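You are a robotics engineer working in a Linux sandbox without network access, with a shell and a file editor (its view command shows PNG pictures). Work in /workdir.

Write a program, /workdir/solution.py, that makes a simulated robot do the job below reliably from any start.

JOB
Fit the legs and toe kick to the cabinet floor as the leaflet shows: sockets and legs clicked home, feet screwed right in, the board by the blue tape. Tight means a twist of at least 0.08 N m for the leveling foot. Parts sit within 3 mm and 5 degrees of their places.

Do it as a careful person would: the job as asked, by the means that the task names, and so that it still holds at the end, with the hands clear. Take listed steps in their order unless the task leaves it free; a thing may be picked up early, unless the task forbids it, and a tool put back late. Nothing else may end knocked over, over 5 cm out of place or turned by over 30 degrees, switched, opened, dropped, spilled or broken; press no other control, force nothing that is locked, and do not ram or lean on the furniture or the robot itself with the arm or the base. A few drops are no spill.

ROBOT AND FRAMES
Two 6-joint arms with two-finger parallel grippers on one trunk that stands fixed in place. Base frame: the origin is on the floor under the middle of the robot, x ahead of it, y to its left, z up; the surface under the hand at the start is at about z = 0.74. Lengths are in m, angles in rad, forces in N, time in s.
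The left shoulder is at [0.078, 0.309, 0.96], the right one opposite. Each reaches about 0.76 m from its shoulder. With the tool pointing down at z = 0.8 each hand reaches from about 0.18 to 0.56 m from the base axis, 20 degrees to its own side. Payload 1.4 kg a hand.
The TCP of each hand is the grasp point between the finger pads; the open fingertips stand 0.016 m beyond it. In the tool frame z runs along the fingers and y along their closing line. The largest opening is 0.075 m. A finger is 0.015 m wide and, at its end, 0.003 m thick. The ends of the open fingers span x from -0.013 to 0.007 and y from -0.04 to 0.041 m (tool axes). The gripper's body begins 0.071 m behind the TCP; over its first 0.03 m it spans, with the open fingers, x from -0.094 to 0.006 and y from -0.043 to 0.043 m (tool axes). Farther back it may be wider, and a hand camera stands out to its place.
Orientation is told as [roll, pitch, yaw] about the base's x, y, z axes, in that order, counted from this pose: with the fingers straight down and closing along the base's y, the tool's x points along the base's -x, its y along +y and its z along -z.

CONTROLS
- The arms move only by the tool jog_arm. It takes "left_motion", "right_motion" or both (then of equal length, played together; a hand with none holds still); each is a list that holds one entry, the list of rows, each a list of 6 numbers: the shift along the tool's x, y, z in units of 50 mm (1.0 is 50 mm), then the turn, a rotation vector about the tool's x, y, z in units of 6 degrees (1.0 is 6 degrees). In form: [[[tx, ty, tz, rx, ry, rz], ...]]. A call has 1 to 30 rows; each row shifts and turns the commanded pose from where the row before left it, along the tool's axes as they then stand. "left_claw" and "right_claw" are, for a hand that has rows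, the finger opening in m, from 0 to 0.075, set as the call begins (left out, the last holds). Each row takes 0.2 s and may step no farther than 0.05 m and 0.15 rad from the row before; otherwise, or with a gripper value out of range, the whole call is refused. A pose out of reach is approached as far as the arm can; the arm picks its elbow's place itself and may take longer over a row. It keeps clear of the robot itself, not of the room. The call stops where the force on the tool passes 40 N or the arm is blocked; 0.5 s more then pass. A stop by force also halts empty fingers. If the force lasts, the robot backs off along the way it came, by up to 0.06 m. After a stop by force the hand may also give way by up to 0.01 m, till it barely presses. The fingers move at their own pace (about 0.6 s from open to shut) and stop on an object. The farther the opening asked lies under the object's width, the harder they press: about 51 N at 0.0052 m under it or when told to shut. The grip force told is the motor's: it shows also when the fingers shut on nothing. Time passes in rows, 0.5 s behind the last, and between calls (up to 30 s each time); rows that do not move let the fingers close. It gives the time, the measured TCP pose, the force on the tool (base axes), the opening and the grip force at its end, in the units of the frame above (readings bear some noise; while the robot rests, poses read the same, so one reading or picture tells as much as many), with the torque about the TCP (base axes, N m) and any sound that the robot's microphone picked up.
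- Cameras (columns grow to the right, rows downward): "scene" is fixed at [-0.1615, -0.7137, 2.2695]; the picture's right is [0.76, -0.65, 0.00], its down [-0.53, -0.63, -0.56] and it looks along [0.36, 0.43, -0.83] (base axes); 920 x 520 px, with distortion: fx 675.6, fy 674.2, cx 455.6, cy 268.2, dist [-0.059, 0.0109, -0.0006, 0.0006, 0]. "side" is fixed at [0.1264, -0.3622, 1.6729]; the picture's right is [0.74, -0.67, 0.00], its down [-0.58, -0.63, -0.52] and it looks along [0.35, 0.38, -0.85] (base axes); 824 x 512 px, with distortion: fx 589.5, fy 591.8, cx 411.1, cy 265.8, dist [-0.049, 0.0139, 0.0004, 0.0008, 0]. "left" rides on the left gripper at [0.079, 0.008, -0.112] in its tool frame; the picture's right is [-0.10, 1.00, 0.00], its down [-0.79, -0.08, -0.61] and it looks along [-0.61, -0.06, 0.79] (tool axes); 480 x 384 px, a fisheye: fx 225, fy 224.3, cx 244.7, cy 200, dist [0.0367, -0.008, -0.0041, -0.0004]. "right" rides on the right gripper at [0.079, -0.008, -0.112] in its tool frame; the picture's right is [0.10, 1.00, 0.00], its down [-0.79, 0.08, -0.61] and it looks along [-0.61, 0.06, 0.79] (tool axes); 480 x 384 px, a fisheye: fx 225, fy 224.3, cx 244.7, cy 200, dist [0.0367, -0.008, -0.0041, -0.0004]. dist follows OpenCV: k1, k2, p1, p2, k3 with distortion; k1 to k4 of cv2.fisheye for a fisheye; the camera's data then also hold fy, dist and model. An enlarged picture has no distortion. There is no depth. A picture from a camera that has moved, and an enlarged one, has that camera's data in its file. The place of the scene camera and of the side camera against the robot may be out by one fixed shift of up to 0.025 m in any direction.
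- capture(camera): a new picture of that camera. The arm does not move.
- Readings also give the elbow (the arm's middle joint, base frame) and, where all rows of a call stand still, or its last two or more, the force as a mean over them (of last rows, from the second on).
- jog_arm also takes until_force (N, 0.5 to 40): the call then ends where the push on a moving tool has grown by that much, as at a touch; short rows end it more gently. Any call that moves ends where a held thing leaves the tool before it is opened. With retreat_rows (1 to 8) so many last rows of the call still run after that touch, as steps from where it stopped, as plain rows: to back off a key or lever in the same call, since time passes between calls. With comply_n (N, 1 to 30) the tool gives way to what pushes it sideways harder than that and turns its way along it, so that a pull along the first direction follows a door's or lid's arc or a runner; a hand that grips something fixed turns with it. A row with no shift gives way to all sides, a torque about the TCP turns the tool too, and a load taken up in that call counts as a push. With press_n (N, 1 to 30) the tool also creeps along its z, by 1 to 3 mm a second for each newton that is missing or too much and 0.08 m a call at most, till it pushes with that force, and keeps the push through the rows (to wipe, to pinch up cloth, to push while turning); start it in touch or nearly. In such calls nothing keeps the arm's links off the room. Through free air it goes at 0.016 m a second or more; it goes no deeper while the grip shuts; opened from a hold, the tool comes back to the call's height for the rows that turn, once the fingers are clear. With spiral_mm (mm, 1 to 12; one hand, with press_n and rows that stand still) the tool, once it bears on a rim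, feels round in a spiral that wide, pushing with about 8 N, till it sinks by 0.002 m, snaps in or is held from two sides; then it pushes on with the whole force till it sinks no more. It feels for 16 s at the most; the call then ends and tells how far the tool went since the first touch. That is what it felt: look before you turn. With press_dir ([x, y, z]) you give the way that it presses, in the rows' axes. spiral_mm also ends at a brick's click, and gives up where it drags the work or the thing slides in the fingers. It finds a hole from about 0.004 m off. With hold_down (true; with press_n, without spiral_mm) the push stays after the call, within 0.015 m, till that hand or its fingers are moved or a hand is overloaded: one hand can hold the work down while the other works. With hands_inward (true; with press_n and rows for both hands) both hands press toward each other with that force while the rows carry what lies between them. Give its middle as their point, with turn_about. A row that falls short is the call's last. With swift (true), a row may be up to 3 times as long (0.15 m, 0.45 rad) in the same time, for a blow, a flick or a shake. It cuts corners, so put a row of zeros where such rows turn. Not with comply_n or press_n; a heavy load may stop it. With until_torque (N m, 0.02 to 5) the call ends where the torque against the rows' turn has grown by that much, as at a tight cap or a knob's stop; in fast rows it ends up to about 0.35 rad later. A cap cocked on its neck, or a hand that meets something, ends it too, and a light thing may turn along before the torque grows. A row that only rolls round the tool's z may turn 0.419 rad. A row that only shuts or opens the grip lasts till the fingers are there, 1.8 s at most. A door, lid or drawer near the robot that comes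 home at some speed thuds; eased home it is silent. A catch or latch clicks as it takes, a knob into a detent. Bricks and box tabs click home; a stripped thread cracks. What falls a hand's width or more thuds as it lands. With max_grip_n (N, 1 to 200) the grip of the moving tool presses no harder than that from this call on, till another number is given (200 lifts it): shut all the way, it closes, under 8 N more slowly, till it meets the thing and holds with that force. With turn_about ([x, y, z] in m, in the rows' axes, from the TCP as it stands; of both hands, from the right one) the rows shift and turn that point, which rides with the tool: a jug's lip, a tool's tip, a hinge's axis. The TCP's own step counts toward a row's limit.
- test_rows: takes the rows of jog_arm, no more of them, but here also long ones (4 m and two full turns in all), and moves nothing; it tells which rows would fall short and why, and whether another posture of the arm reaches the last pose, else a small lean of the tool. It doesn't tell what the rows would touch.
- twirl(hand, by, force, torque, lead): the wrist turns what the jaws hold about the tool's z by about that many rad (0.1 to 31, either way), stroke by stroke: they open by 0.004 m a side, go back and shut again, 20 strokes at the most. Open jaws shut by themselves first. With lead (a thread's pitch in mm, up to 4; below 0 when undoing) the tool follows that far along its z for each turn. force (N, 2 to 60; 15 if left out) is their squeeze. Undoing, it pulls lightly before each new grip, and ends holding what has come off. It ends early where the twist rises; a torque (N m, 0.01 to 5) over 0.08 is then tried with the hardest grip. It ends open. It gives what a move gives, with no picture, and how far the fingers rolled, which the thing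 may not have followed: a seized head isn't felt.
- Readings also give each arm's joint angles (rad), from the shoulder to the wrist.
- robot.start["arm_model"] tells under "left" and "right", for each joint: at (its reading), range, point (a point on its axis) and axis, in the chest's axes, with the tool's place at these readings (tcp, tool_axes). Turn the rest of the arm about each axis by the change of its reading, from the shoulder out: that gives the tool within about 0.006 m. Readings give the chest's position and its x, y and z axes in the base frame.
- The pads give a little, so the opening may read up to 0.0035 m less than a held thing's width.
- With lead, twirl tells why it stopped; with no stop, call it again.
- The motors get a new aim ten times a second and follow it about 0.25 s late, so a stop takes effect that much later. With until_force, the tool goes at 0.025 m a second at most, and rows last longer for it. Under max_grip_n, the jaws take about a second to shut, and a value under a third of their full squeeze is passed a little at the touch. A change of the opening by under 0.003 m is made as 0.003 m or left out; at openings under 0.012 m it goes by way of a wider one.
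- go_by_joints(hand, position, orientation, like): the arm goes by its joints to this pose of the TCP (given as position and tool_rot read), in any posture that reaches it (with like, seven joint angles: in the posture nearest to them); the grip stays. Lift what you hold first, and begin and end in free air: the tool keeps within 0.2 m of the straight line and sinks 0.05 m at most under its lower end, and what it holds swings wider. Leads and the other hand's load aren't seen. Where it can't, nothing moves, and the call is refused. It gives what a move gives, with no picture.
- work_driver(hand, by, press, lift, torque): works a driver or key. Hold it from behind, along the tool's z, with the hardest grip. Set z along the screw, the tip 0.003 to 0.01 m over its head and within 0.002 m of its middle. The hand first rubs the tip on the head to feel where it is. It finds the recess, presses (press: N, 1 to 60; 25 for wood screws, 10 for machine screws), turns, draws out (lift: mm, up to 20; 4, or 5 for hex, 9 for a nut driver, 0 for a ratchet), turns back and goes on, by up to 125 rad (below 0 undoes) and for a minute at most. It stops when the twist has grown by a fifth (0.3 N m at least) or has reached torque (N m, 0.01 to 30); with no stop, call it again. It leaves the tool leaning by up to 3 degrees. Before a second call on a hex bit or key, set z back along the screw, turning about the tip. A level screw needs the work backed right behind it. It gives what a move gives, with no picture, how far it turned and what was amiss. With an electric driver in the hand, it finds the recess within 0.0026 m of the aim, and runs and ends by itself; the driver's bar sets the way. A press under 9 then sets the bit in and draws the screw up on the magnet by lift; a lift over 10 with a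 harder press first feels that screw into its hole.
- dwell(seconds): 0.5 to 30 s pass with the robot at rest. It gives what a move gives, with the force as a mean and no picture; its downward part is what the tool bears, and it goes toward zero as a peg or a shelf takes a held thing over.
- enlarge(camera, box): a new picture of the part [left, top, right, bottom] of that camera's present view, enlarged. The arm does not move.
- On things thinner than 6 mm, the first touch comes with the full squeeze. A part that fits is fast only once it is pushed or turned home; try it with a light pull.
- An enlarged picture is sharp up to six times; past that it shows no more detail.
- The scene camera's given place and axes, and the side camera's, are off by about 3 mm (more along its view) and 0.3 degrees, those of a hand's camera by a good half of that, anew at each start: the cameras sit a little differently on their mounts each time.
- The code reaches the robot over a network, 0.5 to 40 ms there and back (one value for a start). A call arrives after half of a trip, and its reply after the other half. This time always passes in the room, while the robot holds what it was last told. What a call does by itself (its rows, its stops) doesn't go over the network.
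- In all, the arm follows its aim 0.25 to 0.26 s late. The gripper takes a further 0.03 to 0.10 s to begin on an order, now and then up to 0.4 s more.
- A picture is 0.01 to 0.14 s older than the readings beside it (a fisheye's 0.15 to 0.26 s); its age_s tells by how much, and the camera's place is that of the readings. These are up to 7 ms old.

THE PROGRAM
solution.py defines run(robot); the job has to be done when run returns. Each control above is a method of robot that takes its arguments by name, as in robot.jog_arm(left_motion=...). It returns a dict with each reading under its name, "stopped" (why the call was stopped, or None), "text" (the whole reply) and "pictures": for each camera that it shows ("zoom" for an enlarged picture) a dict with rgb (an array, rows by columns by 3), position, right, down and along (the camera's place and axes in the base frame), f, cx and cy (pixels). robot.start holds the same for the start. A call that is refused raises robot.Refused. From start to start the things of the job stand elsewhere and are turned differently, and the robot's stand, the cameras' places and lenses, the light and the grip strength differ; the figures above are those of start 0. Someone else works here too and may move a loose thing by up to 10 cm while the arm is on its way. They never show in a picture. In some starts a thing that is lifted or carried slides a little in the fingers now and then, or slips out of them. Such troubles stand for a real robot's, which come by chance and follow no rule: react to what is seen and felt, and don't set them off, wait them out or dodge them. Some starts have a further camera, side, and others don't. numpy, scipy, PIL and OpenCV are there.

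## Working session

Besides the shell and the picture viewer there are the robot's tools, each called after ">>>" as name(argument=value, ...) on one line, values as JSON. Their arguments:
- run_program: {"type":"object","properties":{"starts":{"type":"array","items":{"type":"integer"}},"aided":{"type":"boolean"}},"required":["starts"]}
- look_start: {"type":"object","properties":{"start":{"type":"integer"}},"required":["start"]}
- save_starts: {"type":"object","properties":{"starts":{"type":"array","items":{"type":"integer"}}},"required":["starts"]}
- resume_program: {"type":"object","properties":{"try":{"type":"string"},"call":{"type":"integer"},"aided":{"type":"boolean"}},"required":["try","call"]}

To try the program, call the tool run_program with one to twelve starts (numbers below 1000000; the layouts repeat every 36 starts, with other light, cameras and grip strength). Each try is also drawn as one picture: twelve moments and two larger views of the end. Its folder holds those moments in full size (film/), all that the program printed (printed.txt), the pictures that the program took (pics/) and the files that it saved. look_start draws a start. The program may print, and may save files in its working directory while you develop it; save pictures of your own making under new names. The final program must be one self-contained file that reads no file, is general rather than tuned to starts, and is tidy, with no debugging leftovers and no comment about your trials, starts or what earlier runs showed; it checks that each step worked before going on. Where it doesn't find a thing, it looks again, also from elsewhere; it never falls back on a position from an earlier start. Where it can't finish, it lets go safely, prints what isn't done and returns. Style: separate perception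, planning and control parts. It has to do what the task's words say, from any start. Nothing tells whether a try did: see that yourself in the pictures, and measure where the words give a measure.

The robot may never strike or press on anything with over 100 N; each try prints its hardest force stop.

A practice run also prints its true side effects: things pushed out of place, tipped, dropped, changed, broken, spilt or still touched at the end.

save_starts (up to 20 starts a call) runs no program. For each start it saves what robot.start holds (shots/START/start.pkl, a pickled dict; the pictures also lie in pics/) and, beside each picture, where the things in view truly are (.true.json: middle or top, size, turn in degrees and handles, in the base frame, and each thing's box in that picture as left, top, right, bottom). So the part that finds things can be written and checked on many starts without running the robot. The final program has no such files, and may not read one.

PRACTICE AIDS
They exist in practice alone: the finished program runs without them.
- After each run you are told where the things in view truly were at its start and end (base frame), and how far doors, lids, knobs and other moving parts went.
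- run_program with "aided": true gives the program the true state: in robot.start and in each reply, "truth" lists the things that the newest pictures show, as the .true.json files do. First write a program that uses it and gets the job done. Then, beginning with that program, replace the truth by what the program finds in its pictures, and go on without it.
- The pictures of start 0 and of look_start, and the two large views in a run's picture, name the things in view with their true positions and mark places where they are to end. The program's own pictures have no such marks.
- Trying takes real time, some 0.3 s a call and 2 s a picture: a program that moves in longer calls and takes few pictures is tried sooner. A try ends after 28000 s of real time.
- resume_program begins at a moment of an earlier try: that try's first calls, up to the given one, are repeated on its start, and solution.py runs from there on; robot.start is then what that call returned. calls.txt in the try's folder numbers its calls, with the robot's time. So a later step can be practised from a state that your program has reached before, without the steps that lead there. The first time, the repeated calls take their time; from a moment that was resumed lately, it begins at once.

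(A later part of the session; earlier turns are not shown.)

```bash
cd /workdir; head -c 29000 src/c_plan.py
```

```text
# ======================================================================================
# Planning
# ======================================================================================

SLACK = 0.08  # joint travel kept in reserve
ROUTE_GAP = 23 * MM  # room that a travelling arm wants, for it sags and cuts corners
HOVER = 30 * MM  # height from which a part is approached
CAMERA = np.array([79, 0, -112]) * MM  # about where the hand's camera sits in the tool frame


def grasp_pose(height, pitch, depth, spin=0.0):
    """The tool's pose in a part's frame when the pads touch it at that height, depth past the TCP."""
    return turn("z", spin) @ shift(0, 0, height) @ turn("y", -pitch) @ FINGERS_DOWN @ shift(1 * MM, 0, -depth)


class Grasps:
    """The ways to hold a shape. poses[hold, spin] is the tool's pose in the shape's frame.

    A hold fixes the band that is gripped and the pitch of the fingers against the shape's axis. A band is given by
    its height, its width, the depth of the pads' touch (all in millimetres) and an extra cost. A round shape may be
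    taken and set down at any spin about its axis; for another, the spin is part of the hold.
    """

    def __init__(self, shape, bands, pitches):
        holds = list(itertools.product(bands, pitches))
        poses = np.array([grasp_pose(height * MM, pitch * DEG, depth * MM, SPINS) for (height, _, depth, _), pitch in holds])
        widths, costs = np.array([(width * MM, extra) for (_, width, _, extra), _ in holds]).T
        if not shape.round:
            poses, costs, widths = poses.reshape(-1, 1, 4, 4), costs.repeat(len(SPINS)), widths.repeat(len(SPINS))
        free = []
        for pose, width in zip(poses[:, 0], widths):
            balls = hand_balls(width + 6 * MM)
            free.append((shape.distance(apply(pose, balls[:, :3])) - balls[:, 3]).min() > 1.5 * MM)
        self.poses, self.costs, self.widths = poses[free], costs[free], widths[free]
        self.blind = unit(place_of(self.poses[:, 0] @ shift(*CAMERA)) - shape.middle)[:, 2] > np.cos(15 * DEG)  # it hides its own place


SPINS = np.arange(0, 360, 15) * DEG
PITCHES = [-50, -40, -30, -20, -10, 0, 10, 20, 28, 36, 44, 50, 55, 59, 64]
SIDEWAYS = [-135, -120, -105, -90, -75, -60, 70, 80, 90, 105, 120, 130, 140, 150]
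GRASPS = {
    SOCKET: Grasps(SOCKET, [(33, 42, 6, 0), (36, 42, 9, 0.3), (16, 54, 10, 5)], PITCHES + SIDEWAYS + [180]),
    FOOT: Grasps(FOOT, [(31.5, 50.5, 5, 0), (33, 50.5, 11, 1.5), (12, 22, 10, 5)], PITCHES + SIDEWAYS + [180]),
    LEG: Grasps(LEG, [(64, 32, 4, -0.6), (52, 32, 4, -0.8), (66, 32, 7, 0.2), (54, 32, 7, 0.1), (36, 32, 7, 0.3), (15, 32, 7, 0.6),
                      (60, 32, 12, 3), (28, 32, 12, 3)], PITCHES + SIDEWAYS),
    CLIP: Grasps(CLIP, [(11.5, 51, 7, -1.2), (14, 51, 7, 0), (9, 51, 7, 1), (15, 51, 11, 2.5)], PITCHES + SIDEWAYS + [-145, 160]),
}
STAGES = [(x, y) for x in (-100, -50, 0, 50, 100) for y in (-85, -20, 45)] + [(-165, 0), (165, 0)]
WIDE_STAGES = [(-60, -45), (60, -45), (-60, 35), (60, 35)]
BORES = {CLIP: (21.5 * MM, 18 * MM), SOCKET: (16.4 * MM, 43 * MM), FOOT: (15.7 * MM, 38 * MM), LEG: (11.5 * MM, 80 * MM)}
BOARD_OPENING, LEAVING_OPENING = 60 * MM, 38 * MM
HANDLING = 4.0  # cost of setting a part down and taking it again


def squared(thing):
    """The pose of a thing; a round one that is not upright is spun so that its y axis is level."""
    axis = thing.pose[:3, 2]
    if not thing.shape.round or abs(axis[2]) > 0.97:
        return thing.pose
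    return shift(*place_of(thing.pose)) @ turn("z", np.arctan2(axis[1], axis[0])) @ turn("y", np.arccos(axis[2]))


def spun_like(pose, model):
    """The pose, spun about its z axis to come as near as it can to the model's orientation."""
    result = moved(model, np.r_[0, 0, 0, turn_between(model[:3, 2], pose[:3, 2])])
    result[:3, 3] = place_of(pose)
    return result


@dataclass
class Load:
    """A thing in the hand, with its pose in the tool frame."""
    thing: Thing
    seat: np.ndarray
    width: float


@dataclass
class Move:
    """One hand takes a thing by a grasp and brings it to the goal: its home, or else a stage on the way."""
    cost: float
    arm: object
    thing: Thing
    grasp: np.ndarray
    width: float
    goal: np.ndarray
    final: bool


def opening_for(width, tight=False):
    return min(WIDEST, width + (10 if tight else 20) * MM)


PARKED = np.array([-1.0, -0.15, 1.8, 1.25, np.pi / 2, 0.0])


def link_balls(linkage, joints):
    """Centres and radii of balls along the forearm and the wrist."""
    places = linkage.joint_places(joints)
    shares = np.array([(1, 0, 0), (0.75, 0.25, 0), (0.5, 0.5, 0), (0.25, 0.75, 0), (0, 1, 0), (0, 0, 1)])
    return shares @ places, np.full(len(shares), 42 * MM)


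class Planner:
    def __init__(self, world, arms):
        self.world, self.arms = world, arms
        self.random = np.random.default_rng(1)

    def clearance(self, arm, joints, opening, without=(), load=None, limit=40 * MM, alone=False):
        """For each row of joints, the least gap between the arm, with its load, and everything else.

        If it is to work alone, the other arm is thought to be parked.
        """
        tools = arm.linkage.true_pose(joints)
        balls = hand_balls(opening)
        balls[len(FINGER_BALLS) * 2:, 3] += 4 * MM
        if load:
            edges = load.thing.shape.edges[:, :3]
            balls = np.vstack([balls, np.pad(apply(load.seat, edges[::1 + len(edges) // 150]), ((0, 0), (0, 1)))])
        links, link_radii = link_balls(arm.linkage, joints)
        points = np.concatenate([apply(tools, balls[:, :3]), links], 1)
        radii = np.broadcast_to(np.r_[balls[:, 3], link_radii], points.shape[:2])
        heights = points[..., 2] - radii
        gaps = np.clip(heights - self.world.ground, np.minimum(heights - TABLE_Z, 3 * MM), limit)
        low, high = points.min((0, 1)), points.max((0, 1))
        for thing in self.world.things(without):
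            corners = apply(thing.pose, thing.shape.corners)
            start, end = corners.min(0) - limit - 45 * MM, corners.max(0) + limit + 45 * MM
            if (start < high).all() and (end > low).all():
                near = ((points > start) & (points < end)).all(-1)
                gap = thing.shape.distance(apply(inverse(thing.pose), points[near])) - radii[near]
                gaps[near] = np.minimum(gaps[near], gap)
        gaps = gaps.min(1)
        hand = slice(2 * len(FINGER_BALLS) - 1, -len(link_radii))
        for other in self.arms:
            joints_now = joints if other is arm else (PARKED if alone and not other.load else other.joints)[None]
            elbow, base = other.linkage.joint_places(joints_now)[:, :1], other.linkage.base
            bodies = base - [0, 0, 0.05] + np.linspace(0, 1, 5)[:, None] * (elbow - base + [0, 0, 0.05])
            if other is not arm:
                other_hand = apply(other.linkage.true_pose(joints_now), np.vstack([BODY_BALLS[[1, 10, 12, 14, 19], :3], np.zeros(3)]))
                bodies = np.concatenate([bodies, link_balls(other.linkage, joints_now)[0], other_hand], 1)
            mine = hand if other is arm else slice(hand.start, None)
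            distances = np.linalg.norm(points[:, mine, None] - bodies[:, None], axis=-1) - radii[:, mine, None]
            distances[..., :2] -= 22 * MM  # the shoulder is stouter than the links
            gaps = np.minimum(gaps, distances.min((1, 2)) - 50 * MM)
        return gaps

    def pose_costs(self, arm, tools, opening, rise, without=(), reserve=1.0):
        """Cost of having the tool at each pose and going straight up from it; infinite where that can't be.

        A plan keeps the whole reserve of joint travel and room; a move that is under way may use some of it up.
        """
        joints = arm.linkage.read_joints(np.stack([tools, shift(0, 0, rise / 2) @ tools, shift(0, 0, rise) @ tools]))
        room = arm.linkage.slack(joints).min(0)
        costs, able = np.full(room.shape, np.inf), (room > reserve * SLACK) & (tools[..., 2, 2] < -0.3)
        if able.any():
            joints = joints[:, able]
            gaps = self.clearance(arm, joints.reshape(-1, 6), opening, without, limit=12 * MM, alone=True).reshape(3, -1).min(0)
            bend = joints[..., 2].min(0) - Linkage.BEND
            lean = np.arccos(-tools[able][:, 2, 2].clip(-1, 1))
            awkward = (6 * np.maximum(0.35 - room[able], 0) ** 2 + 8 * np.maximum(0.8 - bend, 0) ** 2 + 80 * np.maximum(0.45 - bend, 0) ** 2
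                       + 0.1 * joints[0, :, 5] ** 2 + 0.5 * (joints[0, :, 4] - np.pi / 2) ** 2 + (lean / (40 * DEG)) ** 2)
            costs[able] = np.where(gaps > (3 * reserve - 1.5) * MM, awkward + ((12 * MM - gaps) / (6 * MM)) ** 2, np.inf)
        return costs

    def roomy_costs(self, arm, tools, width, rise, without=(), reserve=1.0):
        """Costs of tool poses round a thing of that width, and the opening that goes with each."""
        openings = np.array([opening_for(width), opening_for(width, tight=True)])
        costs = np.array([self.pose_costs(arm, tools, opening, rise, without, reserve) for opening in openings])
        costs[1] += 1.5
        return costs.min(0), openings[costs.argmin(0)]

    @staticmethod
    def press_costs(arm, tools, home):
        """Cost of pressing a part home with the tool at each pose: the soft wrist needs travel in hand for that."""
        joints = arm.linkage.read_joints(tools)
        gives = Linkage.MOTOR_GIVE * arm.linkage.torques(joints, -28 * UP, place_of(inverse(tools) @ home))
        return 60 * np.maximum((np.abs(gives) - arm.linkage.room(joints, gives))[..., 3:].max(-1) + 0.01, 0)

    def grasp_costs(self, arm, thing, pose, rise, tight=False):
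        """Cost of each hold and spin on the thing, were it at the pose."""
        grasps = GRASPS[thing.shape]
        costs = np.full(grasps.poses.shape[:2], np.inf)
        for width in np.unique(grasps.widths):
            rows = grasps.widths == width
            tools = pose @ grasps.poses[rows]
            costs[rows] = (self.roomy_costs(arm, tools, width, rise, [thing])[0] if tight else
                           self.pose_costs(arm, tools, opening_for(width), rise, [thing]))
        middle = apply(pose, thing.shape.middle)
        sights = place_of(pose @ grasps.poses @ shift(*CAMERA)).reshape(-1, 3) - middle
        return costs + 15 * (ROBOT_BEAM.entry(middle, sights, -15 * MM) < 1).reshape(costs.shape)

    def stages(self, thing, lying=False):
        """Free poses on the panel in which a part can be set down."""
        shape, poses = thing.shape, []
        if shape is BOARD:
            return [level(self.world.panel.pose, PANEL_Z)]
        rests = [rest for rest in shape.rests if 1 < lean_of(rest) < 3] if lying else shape.rests[:1]
        yaws = np.arange(0, 360, 30 if lying else 360 if shape.round else 45) * DEG
        for spot, rest, yaw in itertools.product(WIDE_STAGES if lying else STAGES, rests, yaws):
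            pose = shape.resting(apply(self.world.panel.pose, np.r_[spot, 0] * MM), PANEL_Z, rest, yaw)
            points = apply(pose, shape.corners)
            if all(other.shape.distance(apply(inverse(other.pose), points)).min() > 20 * MM
                   for other in self.world.things([thing, self.world.panel])):
                poses.append(pose)
        return poses

    def next_move(self, things, home, shuffle=0.0):
        """The first move on the cheapest way of one of the things to the home pose, by up to three stages; None if there is none.

        Costs are shaken by the shuffle, so that another way is tried after a setback.
        """
        sample_part, shape = things[0], things[0].shape
        grasps = GRASPS[shape]

        def table(thing, pose, rise, tight=False):
            costs = np.array([self.grasp_costs(arm, thing, pose, rise, tight) for arm in self.arms])
            return costs + shuffle * (self.random.random(costs.shape) + self.random.random(costs.shape[:2] + (1,)))

        takes = np.array([table(thing, squared(thing), HOVER, True) for thing in things]) + grasps.costs[:, None]
        goals = [home]
        fits = table(sample_part, home, DEPTH[shape] + 20 * MM, True)
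        if shape in CLICKING:
            fits += [self.press_costs(arm, home @ grasps.poses, home) for arm in self.arms]
        puts = [fits.min(-1) + grasps.blind * DEPTH[shape] / (15 * MM)]
        ahead = [1.5 * puts[0]]
        for lying in (False, True):
            if (takes.min(-1)[:, None] + ahead).min() < HANDLING * (1.5 + lying):
                break
            stages = self.stages(sample_part, lying)
            goals += stages
            puts += [table(sample_part, pose, HOVER).min(-1) + lying for pose in stages]
            ahead = np.array([1.5 * puts[0]] + [np.inf + put for put in puts[1:]])
            for _ in range(3):
                onward = (np.array(puts) + grasps.costs + ahead.min(0)).min((1, 2))
                ahead[1:] = (np.array(puts) + HANDLING + onward[:, None, None])[1:]
        totals = takes + np.min(ahead, 0)[..., None]
        if np.isinf(totals.min()):
            return None
        which, side, hold, spin = np.unravel_index(totals.argmin(), totals.shape)
        goal = np.array(ahead)[:, side, hold].argmin()
        things[which].pose = squared(things[which])
        return Move(totals.min(), self.arms[side], things[which], grasps.poses[hold, spin], grasps.widths[hold], goals[goal], goal == 0)

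    def spin_for(self, arm, goal, rise, pressed=False):
        """The goal pose of the arm's load, spun as suits the arm best, and the opening with which to let go there."""
        load = arm.load
        goals = goal @ turn("z", np.arange(0, 360, 5 if load.thing.shape.round else 360) * DEG)
        costs, openings = self.roomy_costs(arm, goals @ inverse(load.seat), load.width, rise, reserve=0.0)
        if pressed:
            costs += self.press_costs(arm, goals @ inverse(load.seat), goal)
        if np.isinf(costs.min()):
            raise Setback(f"the {load.thing.shape.name} sits awry in the hand")
        return goals[costs.argmin()], openings[costs.argmin()]

    def resting_place(self, arm):
        """The stage on which the arm can best set its load down."""
        load, spins = arm.load, turn("z", SPINS if arm.load.thing.shape.round else np.zeros(1))
        for lying in (False, True):
            stages = self.stages(load.thing, lying)
            costs = [self.roomy_costs(arm, stage @ spins @ inverse(load.seat), load.width, 22 * MM, reserve=0.3)[0].min()
                     for stage in stages]
            if np.isfinite(costs).any():
                return stages[np.argmin(costs)]
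        raise Setback(f"there is no place to set the {load.thing.shape.name} down")

    def stroke(self, foot):
        """The arm, the grasp at the start and the angle of the longest clockwise stroke on a fitted foot."""
        step, best = 5 * DEG, (-np.inf,)
        spins = -np.arange(0, 4 * np.pi - 1e-6, step)
        for arm, pitch in itertools.product(self.arms, np.arange(-20, 41, 5) * DEG):
            grasps = grasp_pose(FOOT_GRIP, pitch, 5 * MM, spins[:len(spins) // 2])
            costs = np.tile(self.pose_costs(arm, foot.pose @ grasps, opening_for(FOOT_WIDTH), 12 * MM, [foot]), 2)
            for first, count in itertools.product(range(len(grasps)), range(7, 26, 3)):
                merit = 2.5 * np.log(count - 1) - costs[first:first + count].mean() - 0.5 * costs[first:first + count].max()
                if merit > best[0]:
                    best = merit, arm, grasps[first], (count - 1) * step
        if len(best) == 1:
            raise Setback("no hand can turn the foot")
        return best[1:]

    @staticmethod
    def hooks(thing, outward):
        """Points of a thing over which a fingertip can be hooked that points outward and down."""
        shape, axis = thing.shape, thing.pose[:3, 2]
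        if axis[2] > 0.8 or shape is CLIP and axis[2] < -0.8:
            radius, height = BORES[shape]
            return [apply(thing.pose, height * (axis[2] > 0) * UP) - radius * unit(outward - outward @ axis * axis)]
        if shape is LEG:
            across = unit(np.cross(axis, UP)) * np.sign(np.cross(axis, UP) @ outward)
            return [thing.middle + along * MM * axis + 16 * MM * unit(0.7 * across + UP) for along in (-25, 0, 25)]
        corners = apply(thing.pose, shape.corners)
        return [corners[np.argmax(corners @ (0.7 * outward + UP))]]

    def rake(self, things):
        """A thing, an arm, the pose in which its shut fingers all but hook that thing, and the shift that draws it nearer."""
        pitch, roll, short = np.array(list(itertools.product((40, 48, 54, 60, 66), range(-90, 91, 30), (0, 4)))).T * [[DEG], [DEG], [MM]]
        beside = 7 * MM * np.cos(roll) + 5 * MM * np.abs(np.sin(roll)) + 1.5 * MM
        hands = turn("y", -pitch) @ FINGERS_DOWN @ shift(-beside, 0, -short) @ turn("z", roll)
        best = (np.inf,)
        for thing, arm, aside in itertools.product(things, self.arms, np.array([0, -15, 15, -30, 30]) * DEG):
            heading = turn("z", np.arctan2(*(thing.middle - arm.linkage.base)[1::-1]) + aside)
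            for hook, length in itertools.product(self.hooks(thing, heading[:3, 0]), (80 * MM, 55 * MM, 35 * MM)):
                tools, draw = shift(*hook) @ heading @ hands, -length * heading[:3, 0]
                points = np.vstack([apply(shift(*share * draw) @ thing.pose, thing.shape.corners) for share in (0.5, 1)])
                gap = min(other.shape.distance(apply(inverse(other.pose), points)).min() for other in self.world.things([thing]))
                costs = (sum(self.pose_costs(arm, poses, 0.0, 25 * MM, [thing]) for poses in (tools, shift(*draw) @ tools))
                         + 300 * max(8 * MM - gap, 0) - 30 * length + 4 * abs(aside) + short / MM + self.random.random(len(tools)))
                if costs.min() < best[0]:
                    best = costs.min(), thing, arm, tools[costs.argmin()], draw
        if len(best) == 1:
            raise Setback(f"a {things[0].shape.name} is out of reach")
        return best[1:]

    def panel_pull(self, board=None):
        """An arm, the pose in which its shut fingers hook the panel, and the shift that draws the panel nearer.

        That brings the board's place well within reach, and makes room to stand a board that has to be drawn out of its stand.
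        None where the panel is near enough as it lies, or may not move any more.
        """
        panel = self.world.panel
        across = panel.pose[:3, 1]
        far = min((place_of(self.world.home(BOARD, None)) - arm.linkage.base for arm in self.arms), key=np.linalg.norm) @ across
        wanted = max(far - 0.505, 54 * MM - self.board_gap(board) if board else 0.0)
        allowed = 38 * MM - np.linalg.norm(place_of(panel.pose) - self.world.panel_origin)
        others = np.vstack([apply(thing.pose, thing.shape.edges[:, :3])
                            for thing in self.world.things([panel, *self.world.fitted.values()])])
        lengths = [length for length in np.arange(min(wanted, allowed), 8 * MM, -5 * MM)
                   if PANEL.distance(apply(inverse(shift(*-length * across) @ panel.pose), others)).min() > 8 * MM]
        best = (np.inf,)
        for arm in self.arms if lengths else ():
            bearing = np.arctan2(*(apply(panel.pose, np.array([0, 0.135, 0])) - arm.linkage.base)[1::-1])
            choices = np.array(list(itertools.product((-12, 0, 12), (145, 149, 153, 157), range(10, 56, 5), range(-90, 91, 30))))
            along, behind, pitch, roll = (choices * [MM, MM, DEG, DEG]).T
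            tips = place_of(panel.pose @ shift(along, behind, -12 * MM))
            tools = shift(*tips.T) @ turn("z", bearing) @ turn("y", -pitch) @ FINGERS_DOWN @ shift(*-FINGERTIP) @ turn("z", roll)
            costs = self.pose_costs(arm, tools, 0.0, 25 * MM) + 100 * (behind - 0.145) + (pitch / (25 * DEG)) ** 2 + 40 * np.abs(along)
            if costs.min() < best[0]:
                best = costs.min(), arm, tools[costs.argmin()], -lengths[0] * across
        return best[1:] or None

    def board_move(self, board):
        """The board's move, and the skewed grasp with which it is first taken; None if it is out of reach.

        Far out, the fingers can't stand parallel to the board: it is pinched askew, between the tip of one finger
        and the pad of the other, and swings into line.
        """
        best, balls, home = (np.inf,), hand_balls(BOARD_OPENING), self.world.home(BOARD, None)
        skews, leans = np.arange(-40, 41, 2) * DEG, np.arange(-8, 8.1, 1) * DEG
        depths = np.interp(np.abs(skews), [0, 20 * DEG], [30 * MM, 23 * MM])  # of the lower fingertip under the board's top
        pivots = shift(0, 0, 88 * MM - depths / 2)
        inward = shift(0, 0, (depths * np.cos(skews) - 12 * MM * np.abs(np.sin(skews))) / 2 - FINGERTIP[2])
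        holds = itertools.product(self.arms, np.arange(-120, 121, 30) * MM, (0, np.pi), np.arange(-20, 61, 10) * DEG)
        for arm, along, spin, pitch in holds:
            hand = shift(along, 0, 0) @ grasp_pose(0, pitch, 0, spin)
            grasps, pinches = pivots @ hand @ inward, pivots @ turn("x", skews) @ hand @ inward
            takes = self.pose_costs(arm, board.pose @ pinches, BOARD_OPENING, 30 * MM, [board]) + np.abs(skews) / (3 * DEG)
            takes[(BOARD.distance(apply(pinches, balls[:, :3])) - balls[:, 3]).min(1) < 4 * MM] = np.inf
            if np.isfinite(takes.min()):
                grasp, goals = grasps[takes.argmin()], home @ turn("x", leans)
                puts = self.pose_costs(arm, goals @ grasp, LEAVING_OPENING, DEPTH[BOARD] + 8 * MM, [board]) + (leans / (2 * DEG)) ** 2
                cost = puts.min() + takes.min() + (along / (35 * MM)) ** 2 + (pitch / (25 * DEG)) ** 2 + self.random.random() / 2
                if cost < best[0]:
                    best = cost, Move(cost, arm, board, grasp, 12 * MM, goals[puts.argmin()], True), pinches[takes.argmin()]
        return best[1:] or None

    def board_lean(self, arm):
        """The least lean against its home with which the arm can put in the board that it holds."""
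        leans = turn("x", np.arange(-8, 8.1, 0.5) * DEG)
        tools = self.world.home(BOARD, None) @ leans @ inverse(arm.load.seat)
        costs = self.pose_costs(arm, tools, LEAVING_OPENING, DEPTH[BOARD] + 8 * MM, reserve=0.5) + (leans[:, 2, 1] / (1.5 * DEG)) ** 2
        if np.isinf(costs.min()):
            raise Setback("the board sits awry in the hand")
        return leans[costs.argmin()]

    def board_gap(self, board):
        return PANEL.distance(apply(inverse(self.world.panel.pose) @ board.pose, BOARD.edges[:, :3])).min()

    def board_shift(self, board):
        """The shift that brings a board from its stand to the free strip of table along the panel."""
        outward = board.pose[:3, 1] * np.sign(board.pose[:3, 1] @ self.world.panel.pose[:3, 1])
        return -np.clip((self.board_gap(board) + 24 * MM) / 2, 29 * MM, 45 * MM) * outward

    def end_holds(self, board):
        """Two arms, each with its pose in the board's frame: one pinches an end of the board and the other presses on the other end.

        The pinch comes from the side with upright pads, so that it can't tilt the board, however skewed it is. The shut
        fingers that press lie right across their end.
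        """
        pinches, touches, overlap = [], [], 12 * MM
        for arm in self.arms:
            side, near = np.sign([board.pose[1, 0] * arm.linkage.base[1], apply(inverse(board.pose), arm.linkage.base)[1]])
            edge = shift(side * 205 * MM, -near * 6 * MM, 66 * MM)

            def cheapest(tools, opening, costs):
                costs = costs + sum(self.pose_costs(arm, pose @ tools, opening, 28 * MM, [board], reserve=0.7)
                                    for pose in (board.pose, shift(*self.board_shift(board)) @ board.pose))
                return costs.min(), (arm, tools[costs.argmin()])

            skew, pitch, spin = np.array(list(itertools.product(range(0, 41, 2), range(44, 73, 4), (0, 180)))).T * DEG
            middle = shift(-side * overlap, near * (6 * MM + overlap * np.sin(skew) / 2) / np.cos(skew), 0)
            tools = edge @ turn("z", side * near * skew) @ middle @ turn("y", side * pitch) @ turn("z", spin) @ FINGERS_DOWN
            pinches.append(cheapest(tools @ shift(*-FINGERTIP), BOARD_OPENING, (skew / (12 * DEG)) ** 2))
            lean, toe = np.array(list(itertools.product(range(30, 66, 5), (4, 8, 12)))).T * DEG
            tools = edge @ turn("x", -near * lean) @ turn("y", side * toe) @ turn("z", (1 - side) * np.pi / 2) @ FINGERS_DOWN
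            touches.append(cheapest(tools @ shift(-7 * MM, 0, -4 * MM), 0.0, (toe / (8 * DEG)) ** 2))
        (first, pinch), (second, touch) = min(zip(pinches, touches[::-1]), key=lambda pair: pair[0][0] + pair[1][0])
        if np.isinf(first + second):
            raise Setback("the hands can't reach the board's ends")
        return pinch, touch

    def ring_touch(self, arm, hole):
        """The pose, in the frame of a clip's home, in which the arm's shut fingertips touch the back of its ring; None if there is none."""
        home = self.world.home(CLIP, hole)
        choices = np.array(list(itertools.product((0, -15, 15), range(-45, 46, 15), range(20, 71, 10), range(-120, 121, 30))))
        side, heading, pitch, roll = choices.T * DEG
        tools = turn("z", np.pi / 2 + heading) @ turn("y", -pitch) @ FINGERS_DOWN @ turn("z", roll)
        corners = apply(tools, SHUT_TIPS)
        weights = np.exp(corners[..., 1:2] / MM)
        tips = (weights * corners).sum(1) / weights.sum(1)
        tools = turn("z", side) @ shift(*(np.array([0, -25.5, 12]) * MM - tips).T) @ tools
        touched = [self.world.fitted.get((shape, hole)) for shape in (SOCKET, CLIP)]
        costs = (self.pose_costs(arm, home @ shift(0, -5 * MM, -6 * MM) @ tools, 0.0, 20 * MM)
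                 + self.pose_costs(arm, home @ shift(0, 3 * MM, -2 * MM) @ tools, 0.0, 0.0, touched)
                 + (side / (15 * DEG)) ** 2 + 0.3 * heading ** 2)
        return tools[costs.argmin()] if np.isfinite(costs.min()) else None

    def ring_touches(self):
        """Rounds in which both clips' rings are touched: in one by a hand each if that can be, else one after the other."""
        touches = {(arm, hole): touch for arm in self.arms for hole in CLIP_HOLES if (touch := self.ring_touch(arm, hole)) is not None}
        pairs = list(zip(self.arms, CLIP_HOLES))
        if all(pair in touches for pair in pairs):
            return [{pair: touches[pair] for pair in pairs}]
        return [{pair: touches[pair]} for hole in CLIP_HOLES for pair in [pair for pair in touches if pair[1] == hole][:1]]

    @staticmethod
    def above(arm, tool, rise):
        """The tool's pose, raised by as much of the rise as the arm can."""
        poses = shift(0, 0, np.linspace(0, rise, 12)) @ tool
        slack = arm.linkage.slack(arm.linkage.read_joints(poses))
        return poses[np.flatnonzero(slack >= min(SLACK / 2, slack[0]))[-1]]

    def way_up(self, arm, rise):
        """The pose to which the hand rises from where it is; at the end of the arm's reach its fingers lean outward on the way."""
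        tips = apply(arm.pose, FINGERTIP)
        axis = unit(np.cross(tips - arm.linkage.base, UP))
        leaned = [moved(arm.pose, np.r_[0, 0, 0, lean * axis], tips) for lean in np.arange(4, 21, 4) * DEG]
        tools = [arm.pose] + [tool for tool in leaned if arm.linkage.slack(arm.linkage.read_joints(tool)) > 0]
        return max((self.above(arm, tool, rise) for tool in tools), key=lambda tool: apply(tool, FINGERTIP)[2].round(5))

    def route(self, arm, goal, opening):
        """Joint angles along a free way from where the arm is to the goal's joint angles, with the gaps on it."""
        linkage, start = arm.linkage, arm.joints

        def lifted(joints, rise, pull):
            pose = linkage.forward(joints)
            inward = unit((linkage.base - place_of(pose)) * [1, 1, 0])
            for extra in np.arange(0, 0.13, 0.02):
                result = linkage.backward(shift(*(rise * UP + (pull + extra) * inward)) @ pose)
                if linkage.slack(result) > min(SLACK, linkage.slack(joints)):
                    return result
            return joints

        def stretch(first, last):
            length = np.linalg.norm(place_of(linkage.forward(first)) - place_of(linkage.forward(last)))
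            return np.linspace(first, last, 2 + int(np.abs(last - first).max() / 0.06 + 60 * length), endpoint=False)

        def weigh(vias):
            """By how much a way is too tight, its cost, its joint angles and its gaps. A load is carried low, in case it falls."""
            way = np.vstack([*map(stretch, [start, *vias], [*vias, goal]), goal])
            tools, gaps = linkage.forward(way), self.clearance(arm, way, opening, load=arm.load)
            steps = np.linalg.norm(twist_between(tools[:-1], 
```

```bash
cd /workdir; tail -c +29001 src/c_plan.py; cat ld.py; cat w0.py; cat lg.sh; cat i2.py
```

```text
tools[1:]) * [1, 1, 1, 0.12, 0.12, 0.12], axis=1)
            drops = np.maximum(place_of(tools[1:] @ arm.load.seat)[:, 2] - TABLE_Z - 50 * MM, 0) if arm.load else 0.0
            from_ends = np.minimum(np.cumsum(steps), steps.sum() - np.cumsum(steps))
            wanted = np.minimum(min(gaps[0], gaps[-1]) + from_ends / 3, ROUTE_GAP)
            nearness = ((40 * MM - gaps[1:]) / (9 * MM)) ** 2 + (np.maximum(wanted - gaps[1:], 0) / MM) ** 2
            tight = min(gaps[0] - 1.5 * MM, gaps[-1] - 1.5 * MM, 5 * MM) - gaps.min()
            return max(tight, 0), steps @ (1 + nearness + drops / (12 * MM)), way, gaps

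        ways = [weigh([])]
        if ways[0][3].min() < 35 * MM:
            lifts = [(0.02, 0), (0.045, 0), (0.08, 0), (0.13, 0), (0.08, 0.06), (0.16, 0.1)]
            ends = [[lifted(joints, *lift) for lift in lifts] for joints in (start, goal)]
            ways += [weigh([a, b]) for a, b in zip(*ends)] + [weigh([a]) for a in ends[0][:4] + ends[1][:4]]
            for _ in range(60):
                if min(way[0] for way in ways) == 0:
                    break
                a, b = (end[self.random.integers(len(lifts))] for end in ends)
                middle = np.clip((a + b) / 2 + self.random.normal(0, 0.35, 6), linkage.low(a) + SLACK, Linkage.HIGH - SLACK)
                ways.append(weigh([a, middle, b]))
        tight, _, way, gaps = min(ways, key=lambda way: way[:2])
        if tight > 8 * MM:
            raise Setback(f"the {arm.side} arm has no free way")
        return way, gaps

    def viewpoint(self, arm, point, distance, bearing=0.0, slant=25 * DEG, roll=0.0, hiders=(), alone=True):
        """Joint angles from which the hand's camera shows the point clear of the fingers and of the hiders.

        The sight should run outward from the shoulder, turned by the bearing and slanted from the vertical.
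        """
        outward = np.arctan2(*(point - arm.linkage.base)[1::-1])
        wishes = np.array([bearing, slant, roll, distance])
        offsets = np.array(list(itertools.product(np.arange(-60, 61, 15) * DEG, np.arange(-24, 49, 8) * DEG,
                                                  np.arange(-40, 41, 20) * DEG, distance * np.array([-0.3, -0.15, 0, 0.15, 0.3, 0.5]))))
        bearings, slants, rolls, distances = (wishes + offsets).T
        cameras = (shift(*point) @ turn("z", outward + bearings) @ turn("y", -slants) @ FINGERS_DOWN @ turn("z", np.pi / 2 + rolls)
                   @ shift(0, 0, -distances) @ turn("x", -22 * DEG))
        joints = arm.linkage.read_joints(cameras @ inverse(arm.mount))
        costs = ((offsets / [45 * DEG, 20 * DEG, 40 * DEG, 0.25 * distance]) ** 2).sum(1)
        costs += 25 * np.maximum(Linkage.BEND + 0.75 - joints[:, 2], 0) ** 2
        for thing in [*hiders, self.world.fixtures[0]]:
            local = inverse(thing.pose)
            costs += 10 * (thing.shape.entry(apply(local, point), (place_of(cameras) - point) @ thing.pose[:3, :3], -10 * MM) < 1)
        able = np.flatnonzero(arm.linkage.slack(joints) > 1.5 * SLACK)
        able = able[np.argsort(costs[able])[:150]]
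        if len(able):
            gaps = self.clearance(arm, joints[able], WIDEST, load=arm.load, alone=alone)
            if gaps.max() > 25 * MM:
                best = able[np.argmax(gaps > 25 * MM)]
                return costs[best], joints[best]
        return np.inf, None
# offline state loader: job=load('063_start191',1271)
import sys,os,types,pickle
os.environ['OMP_NUM_THREADS']='1'
from w0 import *
import sol
def unflat(o,seen):
    if isinstance(o,list): return [unflat(v,seen) for v in o]
    if not isinstance(o,tuple): return o
    if o[0]=='SHAPE': return SHAPES[o[1]]
    if o[0]=='DICT': return {unflat(k,seen):unflat(v,seen) for k,v in o[1]}
    if o[0]=='TUP': return tuple(unflat(v,seen) for v in o[1])
    if o[2] not in seen: seen[o[2]]=getattr(sol,o[1])(**{k:unflat(v,seen) for k,v in o[3].items()})
    return seen[o[2]]
START=pickle.load(open('/workdir/shots/0/start.pkl','rb'))
class Fk:
    Refused=KeyError;start=START
    def capture(s,camera): return {'pictures':START['pictures']}
def load(r,n):
    S=pickle.load(open(rundir(r)+'/states.pkl','rb'));n=max(k for k in S if k<=n)
    st=unflat(pickle.loads(S[n]),{});job=Job(Fk());job.world.__dict__.update(st['world'])
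    for a,d in zip(job.arms,st['arms']):
        a.linkage.errors=d['linkage']
        for k in d:
            if k not in('robot','linkage','lens'): setattr(a,k,d[k])
    return job
def calls(r): return pickle.load(open(rundir(r)+'/calls.pkl','rb'))
def rows_of(c):
    k,side,aim,kw,rep,who=c;p=aim;out=[]
    for row in np.array(kw[side+'_motion'][0]):
        st=np.eye(4);st[:3,3]=row[:3]*.05;st[:3,:3]=Rotation.from_rotvec(row[3:]*6*DEG).as_matrix();p=p@st;out.append(p)
    return np.array(out)
def setarm(job,c):
    a=[a for a in job.arms if a.side==c[1]][0];a.note(c[4]);a.aim=a.read_pose;return a
from u2 import *
import os
SHAPES={s.name:s for s in (FITTED_CLIP,CLIP_RING,CLIP_CHANNEL,PANEL,SOCKET,LEG,FOOT,CLIP,BOARD,LEAFLET,RACK,ROBOT_BEAM,HAND,LINK)}
def rundir(r): return sorted(glob.glob('/workdir/runs/%s*'%r),key=len)[0]
def pics(r): return sorted([f for f in glob.glob(rundir(r)+'/pics/*.png') if not os.path.basename(f).startswith('000_')],key=lambda f:int(os.path.basename(f).split('_')[0]))
def views(r): return pickle.load(open(rundir(r)+'/views.pkl','rb'))
def remake(r,d):
    L=Linkage(d['side']);L.errors=d['errors'];v=View(loadpic(pics(r)[d['pic']-1]),L,d['mount'],d['width'])
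    if 'cam' in d: v.pose=d['cam']
    return v,SHAPES[d['shape']],[Thing(SHAPES[n],p) for n,p in d['others']]
def show(r,ks,n=3,name='a',size=400):
    V=views(r);ims=[]
    for k in ks:
        ds=[d for d in V if d['pic']==k]
        if ds:
            X=[(remake(r,d),d) for d in ds];v=X[0][0][0];im=draw(v,[(x[1],d['pose'],x[2]) for x,d in X],size/v.size[1])
        else: im=cv2.imread(pics(r)[k-1]);im=cv2.resize(im,None,fx=size/im.shape[0],fy=size/im.shape[0],interpolation=cv2.INTER_AREA)
        cv2.putText(im,str(k),(5,20),0,.7,(0,0,255),2);ims.append(im)
    sheet(ims,n,name)
if __name__=='__main__':
    import sys;show(sys.argv[1],eval(sys.argv[2]),*map(eval,sys.argv[3:4]),size=int(sys.argv[4]) if len(sys.argv)>4 else 400)
#!/bin/bash
# lg.sh run from to [see]
f=$(ls -d /workdir/runs/$1*|head -1)/log.txt
if [ -z "$4" ]; then awk -v a=$2 -v b=$3 '$1>=a && $1<=b' $f | grep -v -e " see " -e "CHECKP" -e back_off; else awk -v a=$2 -v b=$3 '$1>=a && $1<=b' $f; fi | sed -E 's/^ *([0-9]+) +[0-9.]+ +/\1 /; s/the force on the tool changed.*\| None/force/; s/^([0-9]+) ! .*(force)/\1 !\2/; s/ +/ /g; s/F\[ /F[/' | sed -E "s/socket\(/s(/g; s/leg\(/l(/g; s/foot\(/f(/g; s/clip\(/c(/g; s/cabinet floor/panel/; s/height_of_load/hgt/" | cut -c1-150
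from ld import *
r=sys.argv[1];a,b=int(sys.argv[2]),int(sys.argv[3]);job=load(r,a)
for c in calls(r):
    if a<=c[0]<=b:
        h=c[1];L=Linkage(h);rows=rows_of(c);rep=c[4];j=np.array(rep[h+'_joint angles'])[[0,1,3,4,5,6]]
        print(c[0],h,c[5],'aim',(place_of(rows[-1])/MM).round(0),'got',(np.array(rep[h+'_position'])/MM).round(0),'J',j.round(2),'dJ',(L.backward(rows[-1])-j).round(2),'F',np.round(rep[h+'_force']),'w',rep[h+'_width'],str(rep['stopped'])[:50] if rep['stopped'] else '')
```

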